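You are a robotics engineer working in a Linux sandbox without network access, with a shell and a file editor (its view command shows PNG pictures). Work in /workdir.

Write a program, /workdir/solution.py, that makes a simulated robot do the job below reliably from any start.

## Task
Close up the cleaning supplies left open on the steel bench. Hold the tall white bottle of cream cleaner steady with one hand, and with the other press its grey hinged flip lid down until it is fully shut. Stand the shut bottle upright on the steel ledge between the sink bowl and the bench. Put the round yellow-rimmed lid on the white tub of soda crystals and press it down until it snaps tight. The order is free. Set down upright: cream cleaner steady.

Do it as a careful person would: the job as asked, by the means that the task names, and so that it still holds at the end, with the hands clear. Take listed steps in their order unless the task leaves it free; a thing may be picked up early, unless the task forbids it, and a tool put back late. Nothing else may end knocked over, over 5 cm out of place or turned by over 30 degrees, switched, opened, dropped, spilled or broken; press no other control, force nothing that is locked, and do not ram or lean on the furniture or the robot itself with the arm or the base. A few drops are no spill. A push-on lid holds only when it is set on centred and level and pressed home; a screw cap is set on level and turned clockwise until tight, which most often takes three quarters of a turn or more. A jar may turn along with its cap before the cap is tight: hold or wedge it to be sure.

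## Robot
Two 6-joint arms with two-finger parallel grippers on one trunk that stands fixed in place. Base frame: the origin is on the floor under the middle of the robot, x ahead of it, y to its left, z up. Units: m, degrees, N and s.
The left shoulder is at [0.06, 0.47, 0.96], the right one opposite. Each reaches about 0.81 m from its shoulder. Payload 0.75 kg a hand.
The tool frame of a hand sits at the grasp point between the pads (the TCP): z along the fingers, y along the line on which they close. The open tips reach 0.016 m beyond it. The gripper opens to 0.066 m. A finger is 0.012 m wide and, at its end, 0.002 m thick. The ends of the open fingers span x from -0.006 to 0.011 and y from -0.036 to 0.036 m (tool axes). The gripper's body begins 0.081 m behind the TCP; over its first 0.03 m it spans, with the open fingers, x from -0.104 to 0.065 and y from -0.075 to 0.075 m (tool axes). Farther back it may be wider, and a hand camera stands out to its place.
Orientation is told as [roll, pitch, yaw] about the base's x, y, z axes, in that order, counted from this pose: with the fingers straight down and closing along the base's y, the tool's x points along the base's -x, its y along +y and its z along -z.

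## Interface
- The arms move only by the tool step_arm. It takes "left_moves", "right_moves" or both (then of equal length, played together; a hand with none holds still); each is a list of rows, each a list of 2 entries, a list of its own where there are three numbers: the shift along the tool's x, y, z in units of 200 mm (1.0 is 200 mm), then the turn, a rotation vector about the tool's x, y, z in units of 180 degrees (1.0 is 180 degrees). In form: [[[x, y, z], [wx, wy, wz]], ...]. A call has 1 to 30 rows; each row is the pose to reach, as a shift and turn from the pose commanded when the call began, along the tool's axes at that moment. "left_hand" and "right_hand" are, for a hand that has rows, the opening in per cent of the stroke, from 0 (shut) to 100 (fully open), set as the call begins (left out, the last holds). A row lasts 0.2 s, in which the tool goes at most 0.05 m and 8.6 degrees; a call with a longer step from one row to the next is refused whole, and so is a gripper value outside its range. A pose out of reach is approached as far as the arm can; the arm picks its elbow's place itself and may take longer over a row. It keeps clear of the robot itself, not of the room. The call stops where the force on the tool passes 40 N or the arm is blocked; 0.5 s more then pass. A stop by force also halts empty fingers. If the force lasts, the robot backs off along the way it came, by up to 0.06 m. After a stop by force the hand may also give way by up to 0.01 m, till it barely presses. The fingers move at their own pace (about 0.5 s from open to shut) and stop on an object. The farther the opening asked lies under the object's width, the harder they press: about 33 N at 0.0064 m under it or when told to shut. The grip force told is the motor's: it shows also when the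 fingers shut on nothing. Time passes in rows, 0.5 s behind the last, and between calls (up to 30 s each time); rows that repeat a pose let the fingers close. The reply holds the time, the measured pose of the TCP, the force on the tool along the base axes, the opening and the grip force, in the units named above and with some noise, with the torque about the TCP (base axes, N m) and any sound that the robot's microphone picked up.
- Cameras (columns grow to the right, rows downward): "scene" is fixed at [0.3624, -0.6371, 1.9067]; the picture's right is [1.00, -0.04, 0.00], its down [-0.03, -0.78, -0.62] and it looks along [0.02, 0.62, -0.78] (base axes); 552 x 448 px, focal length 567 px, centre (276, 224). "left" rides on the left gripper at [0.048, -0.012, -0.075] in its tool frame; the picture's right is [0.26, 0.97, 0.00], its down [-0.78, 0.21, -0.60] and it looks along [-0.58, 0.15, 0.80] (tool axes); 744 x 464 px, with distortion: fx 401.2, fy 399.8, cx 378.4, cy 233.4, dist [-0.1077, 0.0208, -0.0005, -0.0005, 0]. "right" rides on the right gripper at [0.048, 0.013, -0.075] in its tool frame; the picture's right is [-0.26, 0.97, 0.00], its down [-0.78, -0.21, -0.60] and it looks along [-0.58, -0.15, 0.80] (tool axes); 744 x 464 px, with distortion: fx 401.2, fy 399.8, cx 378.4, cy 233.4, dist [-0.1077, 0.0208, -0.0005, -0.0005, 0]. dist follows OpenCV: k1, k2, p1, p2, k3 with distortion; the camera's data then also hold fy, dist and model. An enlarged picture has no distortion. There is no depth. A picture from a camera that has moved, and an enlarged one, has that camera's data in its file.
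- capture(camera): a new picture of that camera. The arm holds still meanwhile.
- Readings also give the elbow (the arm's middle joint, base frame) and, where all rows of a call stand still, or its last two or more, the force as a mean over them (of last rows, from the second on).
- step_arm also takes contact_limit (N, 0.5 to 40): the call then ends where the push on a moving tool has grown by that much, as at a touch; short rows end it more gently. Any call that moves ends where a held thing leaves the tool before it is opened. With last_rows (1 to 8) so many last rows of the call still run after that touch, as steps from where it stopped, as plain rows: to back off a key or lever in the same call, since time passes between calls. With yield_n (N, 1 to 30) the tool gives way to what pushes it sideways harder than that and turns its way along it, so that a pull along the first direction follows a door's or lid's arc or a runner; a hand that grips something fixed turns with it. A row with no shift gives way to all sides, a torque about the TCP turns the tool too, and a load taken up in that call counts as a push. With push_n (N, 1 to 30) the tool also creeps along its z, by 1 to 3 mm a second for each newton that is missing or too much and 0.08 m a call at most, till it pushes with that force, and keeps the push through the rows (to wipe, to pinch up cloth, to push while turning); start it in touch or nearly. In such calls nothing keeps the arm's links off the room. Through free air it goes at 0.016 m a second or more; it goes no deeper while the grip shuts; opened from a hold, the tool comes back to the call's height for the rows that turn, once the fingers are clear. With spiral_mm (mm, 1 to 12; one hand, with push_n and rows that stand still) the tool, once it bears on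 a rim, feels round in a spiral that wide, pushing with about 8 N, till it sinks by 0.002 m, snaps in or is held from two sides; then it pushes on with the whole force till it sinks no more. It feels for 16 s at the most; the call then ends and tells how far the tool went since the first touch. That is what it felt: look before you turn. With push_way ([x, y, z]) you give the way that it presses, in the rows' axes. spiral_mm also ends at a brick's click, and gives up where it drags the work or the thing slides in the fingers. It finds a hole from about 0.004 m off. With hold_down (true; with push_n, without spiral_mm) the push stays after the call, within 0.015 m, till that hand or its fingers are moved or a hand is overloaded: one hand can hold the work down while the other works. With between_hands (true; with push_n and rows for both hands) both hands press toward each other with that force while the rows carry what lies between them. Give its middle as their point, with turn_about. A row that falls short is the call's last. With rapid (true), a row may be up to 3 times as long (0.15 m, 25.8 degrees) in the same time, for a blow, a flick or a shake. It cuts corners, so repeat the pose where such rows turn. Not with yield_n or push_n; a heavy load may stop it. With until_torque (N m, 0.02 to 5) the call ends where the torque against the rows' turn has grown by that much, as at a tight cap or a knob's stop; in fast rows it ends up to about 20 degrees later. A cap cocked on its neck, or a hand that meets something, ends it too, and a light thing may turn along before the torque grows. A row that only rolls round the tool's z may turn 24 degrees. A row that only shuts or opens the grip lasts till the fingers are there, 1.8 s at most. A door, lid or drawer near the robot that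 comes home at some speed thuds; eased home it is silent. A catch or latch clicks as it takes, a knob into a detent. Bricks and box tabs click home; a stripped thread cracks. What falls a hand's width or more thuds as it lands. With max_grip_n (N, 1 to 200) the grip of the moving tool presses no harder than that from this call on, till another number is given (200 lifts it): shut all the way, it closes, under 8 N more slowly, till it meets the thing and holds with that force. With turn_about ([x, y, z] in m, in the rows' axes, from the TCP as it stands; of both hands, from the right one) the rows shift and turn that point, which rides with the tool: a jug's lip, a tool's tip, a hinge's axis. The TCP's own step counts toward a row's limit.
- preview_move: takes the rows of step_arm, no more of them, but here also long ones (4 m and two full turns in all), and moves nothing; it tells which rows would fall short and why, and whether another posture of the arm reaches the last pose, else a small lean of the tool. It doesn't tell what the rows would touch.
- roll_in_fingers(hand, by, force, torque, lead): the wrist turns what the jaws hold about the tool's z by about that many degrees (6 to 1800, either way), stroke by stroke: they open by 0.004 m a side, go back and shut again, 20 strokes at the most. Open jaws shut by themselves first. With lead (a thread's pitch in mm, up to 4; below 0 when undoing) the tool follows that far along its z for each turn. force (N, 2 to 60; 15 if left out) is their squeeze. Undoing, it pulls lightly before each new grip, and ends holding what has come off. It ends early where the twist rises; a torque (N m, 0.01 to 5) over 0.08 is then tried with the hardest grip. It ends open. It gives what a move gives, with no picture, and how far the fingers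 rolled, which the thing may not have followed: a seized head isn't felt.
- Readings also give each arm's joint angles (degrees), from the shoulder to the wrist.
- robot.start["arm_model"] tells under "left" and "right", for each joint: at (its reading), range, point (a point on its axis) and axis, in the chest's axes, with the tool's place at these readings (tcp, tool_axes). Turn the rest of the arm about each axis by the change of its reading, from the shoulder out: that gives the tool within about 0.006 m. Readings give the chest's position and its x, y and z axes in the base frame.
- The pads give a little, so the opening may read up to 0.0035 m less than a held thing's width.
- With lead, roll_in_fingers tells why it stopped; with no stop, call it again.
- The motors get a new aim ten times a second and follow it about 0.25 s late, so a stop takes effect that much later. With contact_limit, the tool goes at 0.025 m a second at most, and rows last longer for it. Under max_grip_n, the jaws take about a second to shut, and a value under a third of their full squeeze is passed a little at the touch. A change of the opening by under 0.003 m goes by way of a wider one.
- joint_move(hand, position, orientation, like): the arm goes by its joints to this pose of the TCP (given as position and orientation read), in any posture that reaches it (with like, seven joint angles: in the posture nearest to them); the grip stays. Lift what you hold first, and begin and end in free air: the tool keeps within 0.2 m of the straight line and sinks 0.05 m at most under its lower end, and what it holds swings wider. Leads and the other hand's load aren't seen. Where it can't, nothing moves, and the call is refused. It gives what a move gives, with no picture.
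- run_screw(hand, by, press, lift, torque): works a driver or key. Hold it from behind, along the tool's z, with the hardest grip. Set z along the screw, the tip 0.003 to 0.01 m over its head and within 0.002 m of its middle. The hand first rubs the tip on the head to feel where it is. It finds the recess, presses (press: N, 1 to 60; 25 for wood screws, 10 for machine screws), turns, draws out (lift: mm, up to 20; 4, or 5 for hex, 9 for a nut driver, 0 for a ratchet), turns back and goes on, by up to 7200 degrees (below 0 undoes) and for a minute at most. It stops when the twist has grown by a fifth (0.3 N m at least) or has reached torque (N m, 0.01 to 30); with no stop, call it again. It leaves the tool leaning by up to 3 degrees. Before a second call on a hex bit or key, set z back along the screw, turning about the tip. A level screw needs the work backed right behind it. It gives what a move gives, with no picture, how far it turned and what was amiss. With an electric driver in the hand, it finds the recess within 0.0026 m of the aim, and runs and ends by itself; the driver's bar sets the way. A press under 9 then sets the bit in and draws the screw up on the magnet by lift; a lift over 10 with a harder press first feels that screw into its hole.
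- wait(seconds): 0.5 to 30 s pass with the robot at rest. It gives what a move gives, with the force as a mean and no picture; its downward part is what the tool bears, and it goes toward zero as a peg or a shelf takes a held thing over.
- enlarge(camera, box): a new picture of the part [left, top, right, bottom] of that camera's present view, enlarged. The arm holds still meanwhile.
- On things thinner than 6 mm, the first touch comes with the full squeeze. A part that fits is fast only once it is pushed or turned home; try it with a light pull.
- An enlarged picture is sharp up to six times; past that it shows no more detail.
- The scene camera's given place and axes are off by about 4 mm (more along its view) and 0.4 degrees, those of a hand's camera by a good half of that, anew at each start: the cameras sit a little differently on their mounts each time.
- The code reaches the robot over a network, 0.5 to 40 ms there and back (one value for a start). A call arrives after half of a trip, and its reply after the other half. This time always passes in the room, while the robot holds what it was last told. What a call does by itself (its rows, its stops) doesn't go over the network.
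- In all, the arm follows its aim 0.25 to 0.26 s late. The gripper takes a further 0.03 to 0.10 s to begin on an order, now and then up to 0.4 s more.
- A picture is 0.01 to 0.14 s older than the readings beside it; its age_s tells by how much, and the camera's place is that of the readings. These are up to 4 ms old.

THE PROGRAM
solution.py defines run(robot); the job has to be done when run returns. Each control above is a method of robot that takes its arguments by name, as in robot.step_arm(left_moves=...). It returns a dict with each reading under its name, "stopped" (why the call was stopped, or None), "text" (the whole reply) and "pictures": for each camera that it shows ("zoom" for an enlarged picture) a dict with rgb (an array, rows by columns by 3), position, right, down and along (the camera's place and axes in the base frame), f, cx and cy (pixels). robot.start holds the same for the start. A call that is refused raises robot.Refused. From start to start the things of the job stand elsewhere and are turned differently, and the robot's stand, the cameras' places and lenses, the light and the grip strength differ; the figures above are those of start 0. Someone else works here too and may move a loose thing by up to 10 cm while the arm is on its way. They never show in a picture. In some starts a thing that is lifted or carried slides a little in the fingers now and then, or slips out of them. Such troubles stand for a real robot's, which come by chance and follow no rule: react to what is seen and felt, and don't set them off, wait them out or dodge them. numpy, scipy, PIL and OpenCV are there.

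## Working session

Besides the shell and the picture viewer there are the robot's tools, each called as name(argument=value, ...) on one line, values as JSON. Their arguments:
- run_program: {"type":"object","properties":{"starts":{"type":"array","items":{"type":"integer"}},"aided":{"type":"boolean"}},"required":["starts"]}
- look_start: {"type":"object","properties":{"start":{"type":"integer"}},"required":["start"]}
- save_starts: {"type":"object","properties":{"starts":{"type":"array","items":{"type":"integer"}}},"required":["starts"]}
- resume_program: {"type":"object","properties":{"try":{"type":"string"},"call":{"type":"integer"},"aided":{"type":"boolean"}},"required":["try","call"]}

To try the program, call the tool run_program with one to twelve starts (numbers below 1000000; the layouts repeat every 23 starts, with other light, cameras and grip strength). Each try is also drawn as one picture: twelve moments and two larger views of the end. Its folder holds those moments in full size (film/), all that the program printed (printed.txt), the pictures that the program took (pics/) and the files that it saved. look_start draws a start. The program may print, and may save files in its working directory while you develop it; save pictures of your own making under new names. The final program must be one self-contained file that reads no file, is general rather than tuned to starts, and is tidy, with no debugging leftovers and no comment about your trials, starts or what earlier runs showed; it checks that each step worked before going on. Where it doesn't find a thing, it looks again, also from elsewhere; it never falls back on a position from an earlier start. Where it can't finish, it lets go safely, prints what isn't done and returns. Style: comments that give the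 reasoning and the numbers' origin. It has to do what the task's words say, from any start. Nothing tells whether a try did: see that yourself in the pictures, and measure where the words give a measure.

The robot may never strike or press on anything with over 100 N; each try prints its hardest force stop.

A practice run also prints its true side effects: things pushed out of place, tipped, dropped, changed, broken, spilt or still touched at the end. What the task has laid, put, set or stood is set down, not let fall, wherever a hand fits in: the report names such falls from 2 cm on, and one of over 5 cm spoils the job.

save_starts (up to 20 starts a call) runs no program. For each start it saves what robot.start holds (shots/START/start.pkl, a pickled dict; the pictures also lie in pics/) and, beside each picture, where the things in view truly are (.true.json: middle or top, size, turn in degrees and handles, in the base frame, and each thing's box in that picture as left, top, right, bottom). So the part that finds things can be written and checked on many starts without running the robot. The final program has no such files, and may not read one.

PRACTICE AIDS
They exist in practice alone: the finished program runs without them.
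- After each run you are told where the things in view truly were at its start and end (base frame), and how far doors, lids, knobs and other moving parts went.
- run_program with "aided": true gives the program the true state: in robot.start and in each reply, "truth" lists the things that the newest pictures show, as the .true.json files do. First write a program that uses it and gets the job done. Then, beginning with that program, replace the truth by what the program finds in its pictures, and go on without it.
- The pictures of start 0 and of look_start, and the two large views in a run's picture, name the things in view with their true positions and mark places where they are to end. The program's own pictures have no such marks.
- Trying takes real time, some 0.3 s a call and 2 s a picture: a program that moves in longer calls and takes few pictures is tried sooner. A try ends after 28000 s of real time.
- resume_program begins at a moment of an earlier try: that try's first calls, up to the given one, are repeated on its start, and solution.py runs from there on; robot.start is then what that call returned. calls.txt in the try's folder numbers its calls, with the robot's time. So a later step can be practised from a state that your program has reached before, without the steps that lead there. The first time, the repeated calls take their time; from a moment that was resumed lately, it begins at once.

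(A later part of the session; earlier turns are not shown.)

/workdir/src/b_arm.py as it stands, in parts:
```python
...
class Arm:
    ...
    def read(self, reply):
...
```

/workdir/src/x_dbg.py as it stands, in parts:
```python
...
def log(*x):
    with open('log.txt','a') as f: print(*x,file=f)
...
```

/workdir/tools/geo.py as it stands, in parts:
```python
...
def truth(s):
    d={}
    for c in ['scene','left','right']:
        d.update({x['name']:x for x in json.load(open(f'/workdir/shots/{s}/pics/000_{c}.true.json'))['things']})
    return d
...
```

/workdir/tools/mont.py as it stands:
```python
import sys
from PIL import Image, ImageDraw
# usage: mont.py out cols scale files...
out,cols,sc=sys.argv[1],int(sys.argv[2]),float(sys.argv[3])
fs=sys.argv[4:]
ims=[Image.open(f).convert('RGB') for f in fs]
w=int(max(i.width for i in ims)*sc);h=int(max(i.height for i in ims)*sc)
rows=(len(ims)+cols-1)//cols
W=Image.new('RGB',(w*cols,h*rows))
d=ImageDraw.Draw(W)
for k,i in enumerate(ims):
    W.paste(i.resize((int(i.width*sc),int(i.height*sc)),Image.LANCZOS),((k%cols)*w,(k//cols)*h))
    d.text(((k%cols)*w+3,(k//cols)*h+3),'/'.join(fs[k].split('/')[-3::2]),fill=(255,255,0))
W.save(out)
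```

```bash
cd /workdir && cat src/i_close.py; cat tools/lib.py tools/sum.py /tmp/common.py
```

```text
# ---------------------------------------------------------------- the tub's lid

# The lid is wider than the gripper opens, and flat on top. So it is slid till it juts out over the
# bench's edge and is pinched there, one finger over its rim and one under.
INSET = 0.018                                       # its middle stays this far behind the edge
BITE = 0.021                                        # this deep, its skirt hooks behind the lower pad
SET_BACK = BITE + 0.006                             # laid this far off centre, the finger clears the tub


class Watch:
    """A camera that stands still and sees the tub, and the lid at it, in enlarged pictures."""

    def __init__(self, robot, left):
        self.robot, self.left = robot, left
        self.camera = self.wide = self.tub = self.level = None

    def find_tub(self):
        """Looks for the open tub with the scene camera, or else with the left hand's."""
        for camera, spread in (("scene", 0.007), ("left", 0.1)):
            if camera == "left":
                self.left.move([0.28, 0.14, 1.25], tool_axes(np.radians(-57), np.radians(55)), speed=0.25)
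            self.camera, self.wide = camera, View(self.robot.capture(camera=camera)["pictures"][camera])
            if any(self.measure(place, spread) for _, place in spot_tubs(self.wide, TUB_REGION, 0.25, 0.0015)):
                return
        raise Trouble("the open tub is not to be seen")

    def enlarged(self, place, reach=0.1):
        half = max(reach * self.wide.focal[0] / np.linalg.norm(place - self.wide.eye), self.wide.size[1] / 12)
        pixel = np.clip(self.wide.pixels(place - 0.025 * UP), half, self.wide.size - half)
        box = [int(x) for x in np.r_[pixel - half, pixel + half]]
        return View(self.robot.enlarge(camera=self.camera, box=box)["pictures"]["zoom"])

    def measure(self, place, spread):
        """Finds the open tub's rim near this place. It is level, which corrects the camera's tilt."""
        view = self.enlarged(place)
        score, place = spot_tubs(view, place, 0.02, 0.001)[0]
        found = fit_tub(view, place, spread)
        log("tub", round(score, 2), found)  #dbg
        if found is None or score < 0.6 or abs(found[0][2] - place[2]) > 0.06:      # other things score under 0.45
            return False
        self.tub, self.level = found[0], levelled(found[1]).T
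        return True

    def sight(self, place, reach):
        """The likeliest place of the tub within reach of this one: its score, the place and the lid."""
        view = self.enlarged(place, reach + 0.08)
        view.turn(self.level, self.tub)
        lid = find_lid(view, place[2] + 0.01, UP, 0.2)
        tubs = [(0.0, place)]
        if lid is not None:
            hide_lid(view, *lid[:2])
        for score, at in spot_tubs(view, place, reach, 0.0003 + reach / 100, covered=True):
            # A lid that lies on it hides the rim and a stripe, but speaks for the place itself.
            covered = lid is not None and np.linalg.norm(lid[0] - at) < 0.04 and lid[0][2] - at[2] < 0.015
            tubs.append((score + 0.3 * covered * (score > 0.15), at))
        log("  sight", reach, [(round(s, 2), np.round(1000 * (at - self.tub))[:2]) for s, at in tubs[1:]])  #dbg
        return *max(tubs, key=lambda tub: tub[0]), lid

    def lid(self):
        """The lid's label from the middle of the rim, and its normal; None if it isn't at the tub.
        Keeps track of the tub, too."""
        score, place, lid = self.sight(self.tub, 0.02)
        if score < 0.45:                            # half hidden, or moved
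            elsewhere = self.sight(self.sight(self.tub, 0.13)[1], 0.02)
            if elsewhere[0] > max(0.35, score + 0.05):
                score, place, lid = elsewhere
        if score < 0.2:
            raise Trouble("the tub is no longer to be seen")
        if np.linalg.norm(place - self.tub) > 0.004:            # half hidden, it is seen to 3 mm
            self.tub = place
        log("  watch: lid", lid and (np.round(1000 * (lid[0] - self.tub), 1), np.degrees(lid[1][:2]).round(1), lid[2]))  #dbg
        tell(self.robot, "lid", "tub")  #dbg
        return None if lid is None else (lid[0] - self.tub, lid[1])

    def lid_lies_on_tub(self):
        with contextlib.suppress(Trouble):
            seen = self.tub is not None and self.lid()
            return bool(seen) and np.linalg.norm(seen[0]) < 0.05
        return False


def see_lid(arm, height, normal=UP):
    """The lid from the hand, or None. The hand's tilt is read wrong by some degrees, which the
    lid's known normal shows: returns the corrected middle, that error and the corrected view."""
    view = arm.look()
    found = find_lid(view, height, normal)
    if found is None:
        return None
    error = levelled(found[1]) @ levelled(normal).T
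    view.turn(error.T, arm.p)
    log("  lid", arm.p + error.T @ (found[0] - arm.p), np.degrees(found[1][:2]).round(1), found[2])  #dbg
    return arm.p + error.T @ (found[0] - arm.p), error, view


def survey(arm, x=0.27, y=-0.3):
    """Points the right camera down at the front of the bench, from above all that stands on it."""
    arm.move([x, y, 1.13], tool_axes(np.radians(15), np.radians(107)), speed=0.25, opening=STROKE)


def look_for_front(robot, arm):
    """The x of the bench's front edge."""
    for y in (-0.33, -0.42):
        survey(arm, y=y)
        front = find_edge(arm.look(), y, 0.12)
        if front is not None:
            return front
    front = find_edge(View(robot.capture(camera="scene")["pictures"]["scene"]), -0.05, 0.012)
    if front is None:
        raise Trouble("the bench's edge is not to be seen")
    return front


def look_for_lid(arm, bench):
    """The lid on the bench. It shows the hand's tilt and the height of the bench, and with those
    the front edge is seen more truly."""
    for x, y in ((0.27, -0.3), (0.27, -0.22), (0.27, -0.4), (0.35, -0.32), (0.25, -0.14)):
        survey(arm, x, y)
        seen = see_lid(arm, BENCH_TOP + LABEL_OVER_SKIRT)
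        if seen is not None and abs(seen[0][2] - BENCH_TOP) < 0.04:
            lid, _, view = seen
            view.eye = view.eye + (BENCH_TOP + LABEL_OVER_SKIRT - lid[2]) * UP
            bench.correct_front(find_edge(view, lid[1], 0.12))
            return lid
    raise Trouble("the tub's lid is not to be seen on the bench")


def hover_over_lid(arm, lid, normal=UP, azimuth=None):
    """Looks at the lid from near by, with the fingers as steep as the arm can work there.
    Returns its middle, in the hand's own readings, and the hand's axes."""
    for _ in range(2):
        out = heading(bearing(lid - SHOULDER[arm.side]) if azimuth is None else azimuth)
        for dip in (75, 65, 55, 45, 35):
            axes = tool_axes(bearing(out), np.radians(dip))
            place = lid - axes @ [-0.025, 0, 0.12]
            if arm.reaches(place, axes) and arm.reaches(lid + 0.06 * out + 0.05 * UP, axes):
                break
        arm.move(place, axes, speed=0.2, opening=STROKE)
        seen = see_lid(arm, lid[2], normal)
        if seen is None:
            break
        before, lid = lid, seen[0]
        if np.linalg.norm(lid - before) < 0.04:
            return lid, axes
    raise Trouble("the tub's lid is not where it was")


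def drag_lid(arm, lid, axes, shift):
    """Slides the lid with a fingertip on its top. That needs no room beside it, but the tip slips."""
    top = lid + TOP_OVER_LABEL * UP - axes @ TIP_CORNER
    arm.move(top + 0.02 * UP, axes, opening=0.0)
    arm.follow([(top - 0.007 * UP, axes)], speed=0.03)
    say(arm, "touch", round(1000 * (arm.p[2] - top[2]), 1))  #dbg
    # Aiming 5 mm under the touch keeps some 6 N on it.
    arm.follow([(arm.p - 0.005 * UP + shift, axes)], speed=0.05)
    say(arm, "dragged")  #dbg
    arm.move(arm.p + 0.04 * UP, axes)


def shove_lid(arm, lid, axes, shift, height, opening):
    """Pushes the lid by its rim, with the fingertips at this height. Parted, they keep it on course."""
    way = unit(shift)
    reach = np.sqrt(LID_RADIUS ** 2 - (opening / 2) ** 2) + 0.005
    touch = np.r_[(lid - reach * way)[:2], height] - axes @ TIP_MIDDLE
    arm.move(touch - 0.016 * way + 0.035 * UP, axes, opening=opening)
    arm.move(touch - 0.016 * way, axes, speed=0.04)
    arm.move(touch + shift, axes, speed=0.025 + 0.2 * np.linalg.norm(shift))
    say(arm, "shoved", np.round(1000 * shift))  #dbg
    arm.move(touch + shift - 0.01 * way, axes, speed=0.05)
    arm.move(arm.p + 0.04 * UP, axes)


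def way_to_edge(lid, front, tub):
    """The shift that takes the lid to the edge and past the tub, and whether the hand has room to
    push it from behind."""
    def room(shift, behind, needed):
        path = lid + np.linspace(0, 1, 12)[:, None] * shift - behind * unit(shift)
        return np.linalg.norm((path - tub)[:, :2], axis=1).min() - needed

    slants = sorted(np.linspace(-0.7, 0.7, 15), key=abs)
    shifts = [(front + INSET - lid[0]) * np.array([1, slant, 0]) for slant in slants]
    # The gripper's rail is 0.15 m wide and passes at the height of the rim.
    rooms = [(min(room(shift, 0, LID_RADIUS + RIM_RADIUS), 0.03), min(room(shift, 0.045, 0.075 + RIM_RADIUS), 0.015))
             for shift in shifts]
    best = int(np.argmax([min(lid_room - 0.015, hand_room) for lid_room, hand_room in rooms]))
    if min(rooms[best]) < -0.008:
        return shifts[int(np.argmax([lid_room for lid_room, _ in rooms]))], False
    return shifts[best], True


def slide_to_edge(arm, bench, tub):
    """Slides the lid till it juts out over the edge; returns where it then lies."""
    for _ in range(6):
        lid = look_for_lid(arm, bench)
        log("inset", round(1000 * (lid[0] - bench.front)))  #dbg
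        tell(arm.robot, "lid", "tub", cam="right")  #dbg
        if lid[0] - bench.front < INSET + 0.008:
            return lid
        shift, from_behind = way_to_edge(lid, bench.front, tub)
        near, axes = hover_over_lid(arm, lid, azimuth=bearing(-shift) if from_behind else None)
        if np.linalg.norm((near - lid)[:2]) > 0.025:
            continue                                # it has been moved meanwhile
        if from_behind:
            shove_lid(arm, near, axes, shift, near[2] - 0.002, 0.04)
        else:
            drag_lid(arm, near, axes, shift * min(1, 0.06 / np.linalg.norm(shift)))
    raise Trouble("the tub's lid would not slide to the edge")


def holds_lid(arm):
    return 0.002 < arm.width < 0.015


def pinch_lid(arm, lid):
    """Pinches the jutting rim. Returns the hand's axes that will hold the lid level."""
    # The wrist needs 0.24 m of room from the shoulder's axis; the hand comes as square as that allows.
    for azimuth in np.radians([-10, -15, -20, -25, -30, -35, -40]):
        ahead = heading(azimuth)
        if np.linalg.norm((lid - 0.25 * ahead - SHOULDER[arm.side])[:2]) > 0.24:
            break
    # Sloping by 18 degrees, the hand's body stays clear of the robot's own table.
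    axes = tool_axes(azimuth, np.radians(18), -np.pi / 2)
    arm.move(lid - 0.1 * ahead + 0.12 * UP, axes, speed=0.2, opening=STROKE)
    # In this posture the readings are off in another way, by up to 35 mm, and the camera looks to
    # the left of the fingers: so the first look is taken with the hand swung to the right.
    for aside, swing, doubt in ((0.045, -0.17, 0.06), (0.012, 0.0, 0.015)):
        arm.move(lid - 0.095 * ahead + aside * np.cross(ahead, UP) + 0.04 * UP, turn(swing * UP) @ axes)
        seen = see_lid(arm, lid[2])
        if seen is None or np.linalg.norm((seen[0] - lid)[:2]) > doubt:
            raise Trouble("the tub's lid is not where it was")
        lid, error, _ = seen
    pinch = lid - (LID_RADIUS - BITE) * ahead - (LABEL_OVER_SKIRT - 0.005) * UP - axes @ TIP_MIDDLE
    arm.move(pinch - (BITE + 0.023) * ahead + 0.01 * UP, error @ axes, opening=0.036)
    arm.move(pinch - (BITE + 0.013) * ahead, error @ axes, speed=0.05, within=0.002)
    # Fingers that stop short have met the bench: the lid doesn't jut out as far as it seemed.
    if arm.follow([(pinch, error @ axes)], speed=0.03) and (pinch - arm.p) @ ahead < 0.007:
        say(arm, "at rim", np.round(1000 * (arm.p - pinch), 1))  #dbg
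        arm.grip(0.0, rows=5)
        say(arm, "pinched")  #dbg
    if not holds_lid(arm):
        arm.grip(0.036, rows=4)
        arm.move(pinch - 0.05 * ahead, speed=0.04)
        raise Trouble("the fingers missed the lid's rim")
    return error @ tool_axes(azimuth, 0.0, -np.pi / 2)


def carry_lid(arm, poses, speed):
    for _ in range(3):
        arrived = arm.follow(poses, speed)
        if not holds_lid(arm):
            raise Trouble("the lid slipped out of the fingers")
        if arrived:
            return
        poses = poses[-1:]
    raise Trouble(f"the lid met something: {arm.stopped}")


def bring_lid_over_tub(arm, watch, high):
    """Carries the lid at this height till it is over the tub, wherever that now stands."""
    level = arm.axes
    for _ in range(3):
        tub = watch.tub
        # Turned to the left, the hand reaches farther.
        for swing in np.radians(np.arange(0, 90, 10)):
            axes = turn(swing * UP) @ level
            over = np.r_[(tub - (SET_BACK + LID_RADIUS - BITE + TIP) * axes[:, 2])[:2], high]
            if bearing(axes[:, 2]) > -0.2 and arm.reaches(over + [0.04, 0.04, 0], axes):
                break
        carry_lid(arm, [(over, axes)], 0.12)
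        watch.lid()
        if np.linalg.norm(watch.tub - tub) < 0.015:
            return
    raise Trouble("the tub does not stay in one place")


def lower_lid(arm, watch):
    """Steers the pinched lid down onto the rim by what the watching camera sees."""
    level = arm.axes
    ahead = unit(level[:, 2] * [1, 1, 0])
    for clearance in (0.028, 0.016, 0.016, 0.016, None):
        seen = watch.lid()
        if seen is None:
            raise Trouble("the held lid is not to be seen over the tub")
        offset, normal = seen
        # It droops by some 10 degrees, and comes to rest where its skirt crosses the rim.
        height = (offset + SET_BACK / 2 * levelled(normal) @ ahead)[2] - LABEL_OVER_SKIRT
        miss = (offset + SET_BACK * ahead) * [1, 1, 0]
        log("  gap", round(1000 * height, 1), "miss", np.round(1000 * miss, 1))  #dbg
        if clearance is None or height < 0.022 and np.linalg.norm(miss) < 0.003:
            break
        if np.linalg.norm(miss) > 0.02:             # too far to the side to sink at the same time
            clearance = max(height, 0.035)
        carry_lid(arm, [(arm.p - miss + (clearance - height) * UP, level)], 0.04)
    if np.linalg.norm(miss) > 0.007:
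        raise Trouble("the lid could not be brought over the tub")
    carry_lid(arm, [(arm.p - miss - height * UP, level)], 0.02)
    say(arm, "laid")  #dbg


def lay_lid_on_tub(arm, watch, level):
    """Lays the pinched lid on the rim, a little short of the middle; failing that, back where it was."""
    ahead = unit(level[:, 2] * [1, 1, 0])
    start, pinched = arm.pose
    # 50 mm over the rim, its drooping far side still clears it.
    high = start[2] + TUB_HEIGHT + 0.05
    # Inward first, so that it is over the bench and not over its edge.
    way_up = [(start + 0.025 * UP, pinched), (start + 0.05 * (ahead + UP), pinched),
              (np.r_[(start + 0.075 * ahead)[:2], high], level)]
    try:
        carry_lid(arm, way_up, 0.1)
        say(arm, "lifted")  #dbg
        bring_lid_over_tub(arm, watch, high)
        lower_lid(arm, watch)
    except Trouble:
        if holds_lid(arm):
            arm.follow([(np.r_[arm.p[:2], high], arm.axes), *way_up[::-1], (start + 0.006 * ahead, pinched)], 0.08)
        raise
    finally:
        # The lid's near side sinks with the lower finger, which then has to pass under its skirt.
        for opening in (0.02, 0.035, 0.05, STROKE):
            arm.grip(opening, rows=1)
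        back = -0.05 * unit(arm.axes[:, 2] * [1, 1, 0])
        arm.move(arm.p + back - 0.005 * UP, speed=0.05)
        arm.move(np.r_[arm.p[:2], high + 0.04])


def nudge_lid(arm, place, offset, normal):
    """Off centre, the lid hangs down on the side where it juts out. Pushed from there, its skirt
    guides it round the rim; the last 7 mm only bend the arm or slide the tub along."""
    way, off = -unit(offset * [1, 1, 0] / 0.008 + normal * [1, 1, 0] / 0.1), np.linalg.norm(offset[:2])
    # Parted fingers keep it on course over a long way, but they have to face that way.
    parted = off > 0.015 and way @ unit((place - SHOULDER[arm.side]) * [1, 1, 0]) > 0.1
    lid, axes = hover_over_lid(arm, place, normal, bearing(way) if parted else None)
    height = lid[2] - LID_RADIUS * np.arccos(normal[2]) - LABEL_OVER_SKIRT + 0.002
    shove_lid(arm, lid, axes, (off + 0.007) * way, height, 0.03 if parted else 0.0)


def press_lid(arm, place, normal):
    """Presses on the lid's middle, harder step by step up to some 35 N, till it snaps."""
    lid, axes = hover_over_lid(arm, place, normal)
    top = lid + TOP_OVER_LABEL * UP - axes @ TIP_CORNER
    arm.move(top + 0.02 * UP, axes, opening=0.0)
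    for depth in (0.012, 0.02, 0.028):
        arm.follow([(top - depth * UP, axes)], speed=0.025)
        say(arm, "press")  #dbg
        if "snap" in arm.heard or arm.stopped:
            break
    arm.move(top + 0.06 * UP, axes, speed=0.08)


def seat_and_press_lid(arm, watch):
    """Nudges the laid lid till it drops over the rim, and presses it home."""
    presses = 0
    for _ in range(8):
        arm.move(*arm.home, speed=0.25)             # out of the watching camera's way
        seen = watch.lid()
        if seen is None or np.linalg.norm(seen[0]) > 0.05:
            raise Trouble("the lid does not lie on the tub")
        offset, normal = seen
        tilt, off = np.arccos(normal[2]), np.linalg.norm(offset[:2])
        # Where its skirt stands on the rim, it is tilted by 4 degrees or more.
        seated = tilt < 0.035 and off < 0.012
        # Seated and twice pressed in full, it is home even if the snap went unheard.
        if seated and ("snap" in arm.heard or presses >= 2):
            return
        if seated or off < 0.003 and not presses:
            press_lid(arm, watch.tub + offset, normal)
            presses += 1
        else:
            nudge_lid(arm, watch.tub + offset, offset, normal)
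            presses = 0
    raise Trouble("the lid did not snap onto the tub")


import glob,sys,re,ast,time
sys.path.insert(0,'/workdir/tools')
from geo import load,truth as truth_of
for f in sorted(glob.glob('/workdir/src/[a-w]_*.py')): exec(open(f).read())
np.set_printoptions(precision=4,suppress=True,linewidth=200)
def V(f): return View(load(f))
def save(name,ims,cols):
    h=max(i.shape[0] for i in ims); w=max(i.shape[1] for i in ims)
    rows=(len(ims)+cols-1)//cols; W=np.zeros((rows*h,cols*w,3),np.uint8)
    for k,i in enumerate(ims):
        i=np.clip(i,0,255).astype(np.uint8)
        if i.ndim==2: i=np.dstack([i]*3)
        W[k//cols*h:k//cols*h+i.shape[0],k%cols*w:k%cols*w+i.shape[1]]=i
    cv2.imwrite(name,W[...,::-1])
def dots(im,px,col=(255,0,0),r=1):
    for p in np.reshape(px,(-1,2)): cv2.circle(im,(int(round(p[0]*16)),int(round(p[1]*16))),r*16,col,-1,cv2.LINE_AA,4)
import sys,glob,re
for d in sorted(glob.glob(f'/workdir/runs/{sys.argv[1]}_*'),key=lambda d:int(d.split('start')[1])):
    f=glob.glob(d+'/**/log.txt',recursive=True)
    L=open(f[0]).read().splitlines() if f else []
    n=lambda k:sum(l.startswith(k) for l in L)
    w=[re.search(r' w (\S+)',l)[1] for l in L if l.startswith(('lifted','laid'))]
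    print(d.split('/')[-1],'search',n('search'),'collar',n('  collar'),'bring',n('bring'),'shoves',n('shoved'),'drags',n('dragged'),'press',n('press '),'inset',*[l[6:] for l in L if l.startswith('inset')],'w',*w,*[k for k in('thud','click','snap') if any(k in l for l in L)])
    for l in L:
        if l.startswith(('TROUBLE','!!')): print('     ',l[:200])

def revive(robot, side='right'):
    r=robot.capture(camera=side)
    robot.start.update({k:v for k,v in r.items() if k!='truth'})
    return Arm(robot,side)
def peek(robot,a,tag):
    r=robot.capture(camera=a.side)
    t=truth(r).get('lid') or truth(robot.capture(camera='scene')).get('lid')
    log(tag,a.p,'w',a.width,'F',a.force,{k:v for k,v in (t or {}).items() if k in('centre','tilt','turn','yaw')})
```

```bash
cd /workdir && ls runs | tail -14; d=$(ls -d runs/040_*51); ls $d $d/pics | head -100 | tr '\n' ' '; cat $d/printed.txt; f=$(find $d -name log.txt); grep -n -A3 -B3 "TROUBLE" $f | cut -c1-220 | head -90
```

```text
039_start20
039_start21
040_start40
040_start41
040_start42
040_start43
040_start44
040_start45
040_start46
040_start47
040_start48
040_start49
040_start50
040_start51
runs/040_start51: calls.txt film film.png log.txt pics printed.txt solution.py  runs/040_start51/pics: 000_left.json 000_left.png 000_right.json 000_right.png 000_scene.json 000_scene.png 004_right.json 004_right.png 007_scene.json 007_scene.png 009_left.json 009_left.png 011_left.json 011_left.png 014_right.json 014_right.png 016_right.json 016_right.png 018_right.json 018_right.png 021_right.json 021_right.png 024_left.json 024_left.png 026_left.json 026_left.png 029_left.json 029_left.png 050_left.json 050_left.png 056_left.json 056_left.png 058_left.json 058_left.png 061_left.json 061_left.png 063_left.json 063_left.png 065_left.json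 065_left.png 077_left.json 077_left.png 083_left.json 083_left.png 086_left.json 086_left.png 088_left.json 088_left.png 094_left.json 094_left.png 097_left.json 097_left.png 099_left.json 099_left.png 107_scene.json 107_scene.png 108_zoom.json 108_zoom.png 110_right.json 110_right.png 112_right.json 112_right.png 121_right.json 121_right.png 125_right.json 125_right.png 127_right.json 127_right.png 135_zoom.json 135_zoom.png 136_zoom.json 136_zoom.png 138_zoom.json 138_zoom.png 140_zoom.json 140_zoom.png 151_zoom.json 151_zoom.png 153_right.json 153_right.png 161_zoom.json 161_zoom.png 163_right.json 163_right.png 170_zoom.json 170_zoom.png ledge: the left camera does not see the bottle's cap
ledge: the left camera does not see the bottle's cap
ledge: the bottle has been moved
ledge: the bottle has been moved
Not done: the bottle does not stand on the ledge
23-down left [0.678  0.2922 1.1688] c-p [-2.  0. -5.] F [15. -5. 15.] w 0.0304 q [-16.  18.  72.  -1.  16.   3.]   1.1438000000000001
24-  spot 0.93 [0.8025 0.2332 1.1298]
25-  spot 0.83 [0.9115 0.201  1.1138]
26:TROUBLE ledge: the left camera does not see the bottle's cap
27-  spot 1.62 [0.7924 0.2745 1.1871]
28-search -52 [0.6921 0.2829 1.1934]
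29-  spot 1.64 [0.7062 0.2684 1.1419]
--
38-carry left [0.678  0.2897 1.174 ] c-p [-2.  3. 23.] F [-24.   5. -15.] w 0.0303 q [-16.  20.  67.  -0.  24.   2.]   18
39-down left [0.6762 0.2917 1.1733] c-p [ 0.  0. -9.] F [14. -5. 16.] w 0.0304 q [-16.  18.  71.   1.  17.   1.]   1.1442
40-  spot 0.76 [0.9111 0.2145 1.1075]
41:TROUBLE ledge: the left camera does not see the bottle's cap
42-  spot 1.61 [0.7927 0.2795 1.1836]
43-search -52 [0.6872 0.2849 1.1928]
44-  spot 1.7 [0.699  0.2699 1.1407]
45-  collar left [0.6764 0.2759 1.1488] in tool [-28.9 -10.8 160. ]
46-  collar left [0.6438 0.2789 1.1537] in tool [ 7.9 -6.7 29. ]
47:TROUBLE ledge: the bottle has been moved
48-  spot 1.62 [0.7329 0.2836 1.191 ]
49-search -52 [0.6911 0.285  1.1929]
50-  spot 1.65 [0.7036 0.2677 1.142 ]
51-  collar left [0.6764 0.2761 1.1491] in tool [-25.6  -9.8 155.6]
52-  collar left [0.6404 0.2806 1.1536] in tool [ 9.1 -7.  26.1]
53:TROUBLE ledge: the bottle has been moved
54-tub 0.95 (array([ 0.4118, -0.0912,  0.9927]), array([-0.005 , -0.0021,  1.    ]))
55-  lid [ 0.4667 -0.2293  0.8961] [ 1.4 -3.1] 231
56-edges [0.336] [0.3482]
```

```bash
cd /workdir && d=runs/040_start51/pics; python tools/mont.py view/a.png 3 0.8 $d/050_left.png $d/058_left.png $d/061_left.png $d/077_left.png $d/088_left.png $d/097_left.png; sed -n 1,40p runs/040_start51/log.txt | cut -c1-200
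```

```text
edges [0.328] [0.5041]
ledge [0.683 0.294 0.88 ]
  spot 1.64 [0.4288 0.0505 1.1503]
search -52 [0.4111 0.0691 1.1585]
  spot 1.67 [0.4122 0.0455 1.1462]
  collar left [0.396  0.0649 1.1524] in tool [-30.1 -14.9 157.9]
  spot 1.53 [0.4109 0.0859 1.1644]
  collar right [0.3948 0.0606 1.1702] in tool [-47.4  -1.6 150.9]
  collar right [0.3996 0.061  1.1688] in tool [ 2.7 -3.1 63.4]
  collar right [0.3934 0.0563 1.1689] in tool [  6.4 -13.8  57.9]
  collar right [0.3996 0.0596 1.1691] in tool [ 1.3  6.9 62.2]
  collar left [0.3885 0.0576 1.1573] in tool [ -3.  -10.7  59.7]
  spot 1.6 [0.3993 0.04   1.1536]
  collar left [0.3879 0.0574 1.1547] in tool [ -1.5 -23.2  60. ]
hinge 52.0 open 50.0 1.52 dip 20.0
  collar left [0.3882 0.0562 1.1596] in tool [-1.9 -0.3 20.8]
grip left [0.3859 0.0611 1.1638] c-p [-0. -1.  9.] F [-2.  7.  0.] w 0.0321 q [-51.  -4. 101.  -0.  13.   2.]  
swept right [0.3901 0.046  1.2091] c-p [-7. -8. 26.] F [12. 17.  9.] w 0.0 q [57. 13. 70.  2. 27. -2.]  heard: click
pressed right [0.3904 0.0482 1.2079] c-p [-2. -1. -3.] F [ 8. 12. 16.] w 0.0 q [57. 13. 71.  1. 24. -2.]  heard: click 1.0
carry left [0.3858 0.0595 1.1774] c-p [-6.  9. 40.] F [  3.  -2. -15.] w 0.0308 q [-52.  -4.  98.   0.  17.   2.]   14
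carry left [0.3801 0.2919 1.1807] c-p [-5.  4. 18.] F [11. -6.  3.] w 0.0308 q [-29. -35. 123.  -0.  21.   3.]   17
carry left [0.6777 0.2905 1.1813] c-p [-2.  3. 24.] F [-22.   7. -15.] w 0.0305 q [-16.  19.  66.  -1.  24.   3.]   18
down left [0.678  0.2922 1.1688] c-p [-2.  0. -5.] F [15. -5. 15.] w 0.0304 q [-16.  18.  72.  -1.  16.   3.]   1.1438000000000001
  spot 0.93 [0.8025 0.2332 1.1298]
  spot 0.83 [0.9115 0.201  1.1138]
TROUBLE ledge: the left camera does not see the bottle's cap
  spot 1.62 [0.7924 0.2745 1.1871]
search -52 [0.6921 0.2829 1.1934]
  spot 1.64 [0.7062 0.2684 1.1419]
  collar left [0.6797 0.2746 1.1493] in tool [-23.8  -9.9 157.4]
  spot 1.53 [0.6971 0.2594 1.1494]
  collar left [0.6798 0.265  1.1501] in tool [ -1.  -11.8  63.5]
  collar left [0.6788 0.2656 1.1483] in tool [  1.6 -21.1  62.3]
  collar left [0.6797 0.2644 1.1522] in tool [-1.7 -1.4 20.3]
grip left [0.6754 0.2668 1.1562] c-p [-2. -2. 10.] F [-16.   7.  -0.] w 0.0324 q [-19.  21.  69.   7.  21.  -5.]  
carry left [0.6756 0.2656 1.1748] c-p [-3.  1. 24.] F [-22.   7.  -9.] w 0.0303 q [-19.  21.  65.   6.  24.  -5.]   19
carry left [0.6717 0.2893 1.1738] c-p [-12.   6.  44.] F [26. -9.  4.] w 0.0303 q [-16.  18.  69.  -1.  22.   3.]   18
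carry left [0.678  0.2897 1.174 ] c-p [-2.  3. 23.] F [-24.   5. -15.] w 0.0303 q [-16.  20.  67.  -0.  24.   2.]   18
down left [0.6762 0.2917 1.1733] c-p [ 0.  0. -9.] F [14. -5. 16.] w 0.0304 q [-16.  18.  71.   1.  17.   1.]   1.1442
  spot 0.76 [0.9111 0.2145 1.1075]
```

View /workdir/view/a.png

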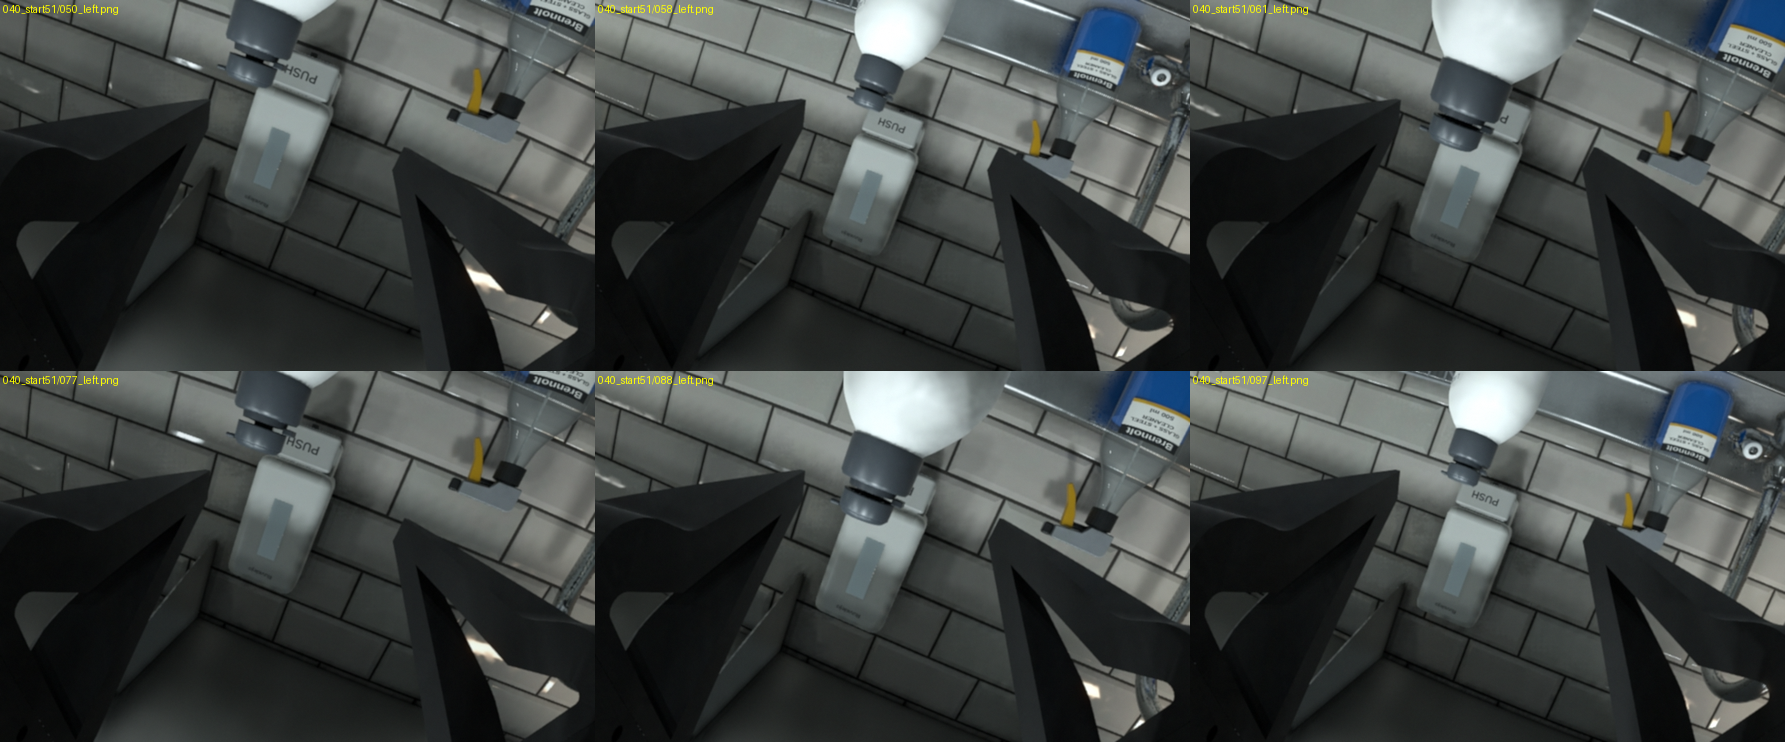

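```bash
cd /workdir && for d in runs/040_* runs/039_*; do echo "== $d"; grep -E "^(grip left|carry left|down left|stands)" $d/log.txt | sed -E 's/ q \[[^]]*\]//' | cut -c1-140; done | head -150
```

```text
== runs/040_start40
grip left [ 0.4367 -0.0561  1.1632] c-p [2. 1. 9.] F [-1.  2.  3.] w 0.0336  
carry left [ 0.4377 -0.0551  1.1805] c-p [-1.  2. 24.] F [-15.  20. -16.] w 0.0332   17
carry left [0.4319 0.1943 1.1775] c-p [-7.  7. 28.] F [ 15. -11.  -1.] w 0.0332   14
carry left [0.6765 0.1934 1.1799] c-p [-3.  3. 25.] F [-27.  12. -18.] w 0.0332   17
down left [0.6763 0.1947 1.1541] c-p [-11.   4.  41.] F [ 28. -11.   5.] w 0.0332   1.1432000000000002
stands [  8.   5. 267.] [0.0162 0.0531 0.9985]
== runs/040_start41
grip left [0.4812 0.077  1.1733] c-p [ 1.  0. 10.] F [-11.  11.  -4.] w 0.0332  
carry left [0.4811 0.0768 1.188 ] c-p [-9.  8. 47.] F [  1.  -1. -16.] w 0.033   15
carry left [0.4363 0.0327 1.1913] c-p [-3.  1. 24.] F [-10.  12. -13.] w 0.033   18
down left [0.4357 0.03   1.1733] c-p [-2.  3.  7.] F [ 9. -9. 10.] w 0.033   1.1613000000000002
grip left [0.4386 0.0289 1.1732] c-p [-0. -1. 10.] F [-11.  11.  -1.] w 0.0333  
carry left [0.4384 0.0279 1.1895] c-p [-9.  9. 44.] F [ -1.   2. -16.] w 0.0333   16
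carry left [0.4352 0.2472 1.1913] c-p [-9.  5. 22.] F [15. -8. -0.] w 0.0333   18
carry left [0.5813 0.2488 1.1913] c-p [-1.  1. 21.] F [-18.   8. -16.] w 0.0333   18
down left [0.5829 0.249  1.1657] c-p [-3.  1.  3.] F [12. -5. 12.] w 0.0333   1.1532
stands [  2.   3. 283.] [0.0036 0.0119 0.9999]
== runs/040_start42
grip left [0.5077 0.0863 1.1679] c-p [-1. -1.  9.] F [-6.  7. -0.] w 0.0338  
carry left [0.5092 0.0874 1.1866] c-p [-11.   8.  46.] F [ -0.   3. -16.] w 0.0333   19
carry left [0.4445 0.025  1.185 ] c-p [-4.  1. 23.] F [-13.  17. -16.] w 0.0333   17
down left [0.4443 0.0222 1.17  ] c-p [-3.  3.  3.] F [  8. -10.  10.] w 0.0333   1.1559
grip left [0.4343 0.0119 1.1674] c-p [-2. -3. 10.] F [-5.  8. -0.] w 0.0334  
carry left [0.4321 0.0105 1.182 ] c-p [-6. 10. 50.] F [  1.  -0. -15.] w 0.0329   15
carry left [0.4312 0.2342 1.1837] c-p [-8.  7. 23.] F [ 14. -11.   0.] w 0.0329   16
carry left [0.6262 0.2331 1.1862] c-p [-1.  3. 24.] F [-22.   8. -17.] w 0.0329   19
down left [0.6284 0.2337 1.1603] c-p [-3.  2.  2.] F [13. -5. 13.] w 0.0329   1.1474000000000002
stands [ -2. -11. 274.] [-0.0369 -0.0817  0.996 ]
== runs/040_start43
grip left [ 0.3703 -0.0217  1.1699] c-p [-1. -1. 10.] F [-2.  5.  0.] w 0.0314  
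carry left [ 0.3707 -0.0225  1.1869] c-p [-7. 10. 44.] F [ -0.   2. -17.] w 0.031   17
carry left [0.3667 0.306  1.1894] c-p [-6.  4. 15.] F [12. -8.  2.] w 0.031   20
carry left [0.6345 0.3057 1.1861] c-p [-2.  2. 24.] F [-21.   6. -18.] w 0.031   16
down left [0.6361 0.3067 1.161 ] c-p [-3. -0.  6.] F [13. -2. 11.] w 0.0309   1.1499000000000001
stands [  3.   5. 277.] [0.001  0.0053 1.    ]
== runs/040_start44
grip left [0.3494 0.0052 1.1639] c-p [ 0. -1. 10.] F [-6. 10. -1.] w 0.0328  
carry left [0.3499 0.0037 1.1766] c-p [-7. 10. 46.] F [  2.  -1. -16.] w 0.0327   13
carry left [0.3469 0.1913 1.1835] c-p [-7.  6. 20.] F [ 10. -13.  -1.] w 0.0327   20
carry left [0.6451 0.1866 1.1806] c-p [-2.  3. 26.] F [-24.  11. -17.] w 0.0327   17
down left [0.645  0.1873 1.1554] c-p [-1.  1.  5.] F [ 8. -4.  9.] w 0.0327   1.1439
stands [  2.  -2. 271.] [0.0071 0.0185 0.9998]
== runs/040_start45
grip left [0.5303 0.0137 1.158 ] c-p [-0.  1. 10.] F [-13.  11.   1.] w 0.033  
carry left [0.5309 0.0141 1.1747] c-p [-2.  3. 26.] F [-19.  19. -18.] w 0.0327   17
carry left [ 0.4881 -0.0185  1.1689] c-p [-12.  10.  52.] F [ 22. -24.   4.] w 0.0327   11
carry left [ 0.4879 -0.0174  1.1723] c-p [-10.  13.  51.] F [ 17. -23.   0.] w 0.0327   14
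down left [ 0.4866 -0.0149  1.1582] c-p [-7.  8. 38.] F [ 19. -20.   6.] w 0.0327   1.146
grip left [ 0.4833 -0.0221  1.1585] c-p [-1. -0. 10.] F [-11.  12.   0.] w 0.0326  
carry left [ 0.4836 -0.0226  1.176 ] c-p [-3.  2. 25.] F [-18.  20. -16.] w 0.0306   17
carry left [0.4799 0.1964 1.1756] c-p [-9.  7. 31.] F [ 17. -12.   1.] w 0.0306   17
carry left [0.628  0.1959 1.1751] c-p [-1.  2. 25.] F [-21.  11. -15.] w 0.0306   17
down left [0.6297 0.1959 1.1521] c-p [-3.  2.  3.] F [15. -8. 13.] w 0.0309   1.1385
stands [ -2.  -5. 265.] [-0.0131 -0.0299  0.9995]
== runs/040_start46
grip left [ 0.4653 -0.0503  1.1645] c-p [-1. -0. 10.] F [-7. 10. -0.] w 0.0315  
carry left [ 0.4654 -0.051   1.181 ] c-p [-3.  2. 25.] F [-15.  20. -16.] w 0.0306   16
carry left [ 0.4686 -0.0424  1.1653] c-p [-0.  1. -0.] F [ 2. -3.  9.] w 0.0306 stopped in row 4 (left hand): the force on the tool passed i
carry left [0.4619 0.2506 1.183 ] c-p [-8.  6. 26.] F [15. -9. -2.] w 0.031   18
carry left [0.6762 0.2488 1.1817] c-p [-2.  4. 24.] F [-24.   9. -16.] w 0.031   17
down left [0.6761 0.2499 1.157 ] c-p [-10.   5.  35.] F [24. -9.  4.] w 0.031   1.1445000000000003
stands [  3.  -2. 273.] [0.0004 0.0012 1.    ]
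== runs/040_start47
grip left [0.355  0.0325 1.1689] c-p [ 0. -1.  7.] F [-6.  8. -0.] w 0.0313  
carry left [0.3553 0.0322 1.1805] c-p [-7.  8. 44.] F [  2.  -2. -17.] w 0.0307   12
carry left [0.3522 0.2376 1.1865] c-p [-6.  6. 19.] F [ 11. -10.   1.] w 0.0308   18
carry left [0.5897 0.2358 1.1873] c-p [-0.  3. 22.] F [-19.   8. -15.] w 0.0308   18
down left [0.5921 0.237  1.1613] c-p [-3.  1.  3.] F [11. -3. 10.] w 0.0308   1.1489000000000003
stands [  2. -12. 274.] [-0.0275 -0.0646  0.9975]
== runs/040_start48
grip left [0.4335 0.0219 1.167 ] c-p [-5.  5. 24.] F [ 8. -9.  0.] w 0.0326  
carry left [0.4325 0.0213 1.1847] c-p [-8.  8. 45.] F [ -1.   1. -16.] w 0.0307   18
carry left [0.4291 0.2442 1.185 ] c-p [-6.  6. 22.] F [13. -9. -1.] w 0.0307   18
carry left [0.6369 0.2474 1.1834] c-p [-2.  1. 25.] F [-21.   7. -15.] w 0.0307   16
down left [0.6376 0.2456 1.1613] c-p [-2.  2.  3.] F [12. -5. 12.] w 0.0307   1.1470000000000002
stands [  2.  -6. 276.] [-0.0143 -0.0407  0.9991]
== runs/040_start49
grip left [0.4195 0.0967 1.1599] c-p [2. 0. 8.] F [-9.  9.  0.] w 0.0331  
carry left [0.4212 0.0977 1.1764] c-p [-7.  8. 39.] F [  4.  -3. -15.] w 0.0331   16
carry left [0.3724 0.0722 1.1755] c-p [-9.  8. 34.] F [ 14. -14.   0.] w 0.0331   16
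down left [0.3713 0.0701 1.1597] c-p [-1.  1.  2.] F [ 5. -3. 10.] w 0.0331   1.1479
grip left [0.3704 0.0693 1.159 ] c-p [ 2. -2.  9.] F [-5.  8.  0.] w 0.0333  
carry left [0.372  0.0715 1.1724] c-p [-7.  6. 42.] F [  3.  -3. -16.] w 0.0333   13
carry left [0.3653 0.2967 1.1755] c-p [-5.  5. 17.] F [12. -8. -1.] w 0.0333   16
carry left [0.5904 0.2975 1.1802] c-p [-0.  1. 20.] F [-16.   6. -14.] w 0.0333   21
carry left [0.5897 0.2957 1.1733] c-p [-1. -1. 16.] F [ 3. -1.  2.] w 0.0333   14
down left [0.5907 0.2951 1.1504] c-p [-2.  0.  4.] F [ 3. -0.  7.] w 0.0333   1.1390000000000002
stands [  3.  -1. 264.] [-0.0034 -0.0149  0.9999]
== runs/040_start50
grip left [0.401  0.0293 1.1646] c-p [ 0. -0. 11.] F [-10.  13.  -2.] w 0.0317  
carry left [0.4018 0.0278 1.1789] c-p [-7. 10. 46.] F [  1.  -2. -17.] w 0.0314   14
carry left [0.3963 0.2526 1.1826] c-p [-6.  5. 20.] F [13. -9. -0.] w 0.0314   18
carry left [0.5777 0.2511 1.1831] c-p [-1.  1. 22.] F [-17.   7. -15.] w 0.0314   18
down left [0.5792 0.2511 1.1572] c-p [-3.  0.  3.] F [11. -5. 10.] w 0.0313   1.1446
stands [  3.   2. 272.] [0.0064 0.0205 0.9998]
== runs/040_start51
grip left [0.3859 0.0611 1.1638] c-p [-0. -1.  9.] F [-2.  7.  0.] w 0.0321  
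carry left [0.3858 0.0595 1.1774] c-p [-6.  9. 40.] F [  3.  -2. -15.] w 0.0308   14
carry left [0.3801 0.2919 1.1807] c-p [-5.  4. 18.] F [11. -6.  3.] w 0.0308   17
carry left [0.6777 0.2905 1.1813] c-p [-2.  3. 24.] F [-22.   7. -15.] w 0.0305   18
down left [0.678  0.2922 1.1688] c-p [-2.  0. -5.] F [15. -5. 15.] w 0.0304   1.1438000000000001
grip left [0.6754 0.2668 1.1562] c-p [-2. -2. 10.] F [-16.   7.  -0.] w 0.0324  
carry left [0.6756 0.2656 1.1748] c-p [-3.  1. 24.] F [-22.   7.  -9.] w 0.0303   19
carry left [0.6717 0.2893 1.1738] c-p [-12.   6.  44.] F [26. -9.  4.] w 0.0303   18
carry left [0.678  0.2897 1.174 ] c-p [-2.  3. 23.] F [-24.   5. -15.] w 0.0303   18
down left [0.6762 0.2917 1.1733] c-p [ 0.  0. -9.] F [14. -5. 16.] w 0.0304   1.1442
== runs/039_start11
grip left [0.3992 0.0493 1.1612] c-p [-3.  5. 18.] F [  6. -10.   2.] w 0.032  
carry left [0.3988 0.0491 1.1761] c-p [-7.  7. 41.] F [  1.  -1. -15.] w 0.0308   15
carry left [0.3959 0.2044 1.1792] c-p [-6.  6. 22.] F [13. -9. -1.] w 0.0308   18
carry left [0.6801 0.2028 1.1795] c-p [-3.  3. 26.] F [-24.   8. -16.] w 0.0308   18
down left [0.6786 0.2034 1.1535] c-p [-9.  4. 36.] F [ 23. -10.   5.] w 0.0308   1.1412
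stands [ 12.   5. 265.] [0.0147 0.052  0.9985]
== runs/039_start14
grip left [0.3463 0.0904 1.1688] c-p [ 1. -0.  8.] F [-5.  7. -1.] w 0.0321  
carry left [0.3478 0.0897 1.1855] c-p [-6.  9. 34.] F [ -0.  -3. -14.] w 0.0321   17
carry left [0.3416 0.2687 1.1883] c-p [-6.  5. 16.] F [ 11. -10.  -1.] w 0.0321   19
carry left [0.6294 0.2678 1.185 ] c-p [-1.  2. 22.] F [-18.   8. -15.] w 0.0321   16
down left [0.631  0.2664 1.1599] c-p [-2.  2.  4.] F [12. -3. 11.] w 0.032   1.1488
stands [ -1.  -3. 277.] [0.0102 0.0371 0.9993]
== runs/039_start15
grip left [0.3847 0.0943 1.1649] c-p [-0. -0.  9.] F [-2.  6. -0.] w 0.031  
carry left [0.3849 0.093  1.1808] c-p [-6.  8. 37.] F [  1.  -2. -15.] w 0.0308   16
carry left [0.3742 0.0788 1.1827] c-p [-1. -1. 20.] F [ -9.  12. -13.] w 0.0308   18
down left [0.3727 0.0759 1.1658] c-p [-1.  3.  1.] F [ 5. -8. 12.] w 0.0308   1.1529000000000003
grip left [0.3674 0.0715 1.1648] c-p [-1. -2.  9.] F [-4. 10.  1.] w 0.0309  
carry left [0.3684 0.0707 1.1812] c-p [-7.  8. 37.] F [  4.   0. -16.] w 0.0308   16
carry left [0.3617 0.2936 1.1847] c-p [-4.  5. 14.] F [10. -7.  2.] w 0.0307   20
carry left [0.6468 0.2928 1.182 ] c-p [-2.  3. 24.] F [-20.   6. -16.] w 0.0307   17
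down left [0.6484 0.2929 1.1571] c-p [-3.  2.  5.] F [14. -6. 12.] w 0.0308   1.1448
stands [  3.  -4. 272.] [-0.0152 -0.0601  0.9981]
== runs/039_start16
grip left [0.3995 0.0583 1.169 ] c-p [-0.  0. 10.] F [-3.  3.  1.] w 0.0322  
carry left [0.3988 0.0572 1.183 ] c-p [-7.  9. 42.] F [  2.   0. -16.] w 0.0321   14
carry left [0.3943 0.2948 1.1873] c-p [-7.  4. 17.] F [11. -7. -0.] w 0.0323   18
carry left [0.5871 0.2923 1.1849] c-p [-1.  1. 22.] F [-17.   6. -16.] w 0.0323   16
down left [0.5894 0.293  1.1613] c-p [-3.  1.  4.] F [13. -4. 11.] w 0.0323   1.149
stands [  3.  -3. 279.] [-0.0058 -0.0219  0.9997]
== runs/039_start17
grip left [ 0.4373 -0.0574  1.163 ] c-p [-0.  1.  9.] F [-4.  4.  1.] w 0.0335  
carry left [ 0.438  -0.0578  1.1769] c-p [-3.  2. 27.] F [-13.  19. -16.] w 0.0333   14
carry left [0.4337 0.1883 1.1782] c-p [-7.  7. 28.] F [ 16. -11.   1.] w 0.0333   15
carry left [0.6728 0.1886 1.1817] c-p [-2.  3. 25.] F [-28.  11. -19.] w 0.0333   19
down left [0.6711 0.1879 1.1544] c-p [-10.   5.  40.] F [ 26. -12.   6.] w 0.0333   1.1430000000000002
stands [  3.   6. 269.] [0.015  0.0473 0.9988]
== runs/039_start18
grip left [0.4826 0.0749 1.1726] c-p [-0. -0. 10.] F [-9. 10.  0.] w 0.0327  
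carry left [0.4804 0.0743 1.1863] c-p [-8.  8. 47.] F [ -0.  -2. -16.] w 0.0319   14
carry left [0.4404 0.0316 1.191 ] c-p [-2. -0. 24.] F [-13.  16. -14.] w 0.0319   18
```

```bash
cd /workdir && cat tools/geo.py; cat > /tmp/mv.py <<'E'
import sys,glob,re,numpy as np
sys.path.insert(0,'/workdir/tools')
from geo import truth
def nums(s): return np.array([float(x) for x in re.findall(r'-?\d+\.\d*(?:e-?\d+)?',s)])
for d in sorted(glob.glob('/workdir/runs/0[3-9]*_start*')):
    s=int(d.split('start')[1]); 
    try: L=open(d+'/log.txt').read().splitlines()
    except: continue
    T=truth(s%23)
    def first(p):
        for l in L:
            if l.startswith(p): return nums(l[len(p):].split('[',1)[1])[:2] if '[' in l else None
    out=[]
    for p,k in (('  collar left','bottle'),('tub ','tub'),('  lid ','lid')):
        f=first(p)
        t=[v for n,v in T.items() if n.endswith(k) and (k!='lid' or 'flip' not in n)]
        out.append(None if f is None or not t else round(1000*np.linalg.norm(f-np.array(t[0]['centre'][:2]))))
    if any(o and o>28 for o in out): print(d[-12:],out)
E
python /tmp/mv.py
```

```text
import numpy as np, cv2, json, pickle
from PIL import Image
from scipy.spatial.transform import Rotation as Rot
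def load(png):
    c=json.load(open(png[:-4]+'.json'))
    for k in ('position','right','down','along'): c[k]=np.array(c[k],float)
    c['rgb']=np.array(Image.open(png).convert('RGB'))
    return c
def proj(c,P):
    P=np.atleast_2d(P).astype(float)
    d=P-c['position']
    z=d@c['along']; x=d@c['right']/z; y=d@c['down']/z
    if 'dist' in c and c['dist'] is not None:
        k1,k2,p1,p2,k3=c['dist']; r2=x*x+y*y
        s=1+k1*r2+k2*r2*r2+k3*r2**3
        x,y=x*s+2*p1*x*y+p2*(r2+2*x*x), y*s+p1*(r2+2*y*y)+2*p2*x*y
    return np.stack([c['cx']+c['f']*x,c['cy']+c.get('fy',c['f'])*y],1)
def ray(c,uv):
    uv=np.atleast_2d(uv).astype(float)
    x=(uv[:,0]-c['cx'])/c['f']; y=(uv[:,1]-c['cy'])/c.get('fy',c['f'])
    if 'dist' in c and c['dist'] is not None:
        k1,k2,p1,p2,k3=c['dist']; x0,y0=x.copy(),y.copy()
        for _ in range(15):
            r2=x*x+y*y; s=1+k1*r2+k2*r2*r2+k3*r2**3
            x,y=(x0-2*p1*x*y-p2*(r2+2*x*x))/s,(y0-p1*(r2+2*y*y)-2*p2*x*y)/s
    return x[:,None]*c['right']+y[:,None]*c['down']+c['along']
def onz(c,uv,z):
    d=ray(c,uv); return c['position']+d*((z-c['position'][2])/d[:,2])[:,None]
def circle(cen,r,n=72):
    a=np.linspace(0,2*np.pi,n,endpoint=False)
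    return np.array(cen)+np.stack([r*np.cos(a),r*np.sin(a),0*a],1)
def truth(s):
    d={}
    for c in ['scene','left','right']:
        d.update({x['name']:x for x in json.load(open(f'/workdir/shots/{s}/pics/000_{c}.true.json'))['things']})
    return d
def topview(c,z,x0,x1,y0,y1,res=0.001):
    xs=np.arange(x1,x0,-res); ys=np.arange(y1,y0,-res)
    X,Y=np.meshgrid(xs,ys,indexing='ij')
    uv=proj(c,np.stack([X.ravel(),Y.ravel(),np.full(X.size,z)],1)).astype(np.float32)
    return cv2.remap(c['rgb'],uv[:,0].reshape(X.shape),uv[:,1].reshape(X.shape),cv2.INTER_LINEAR)
```

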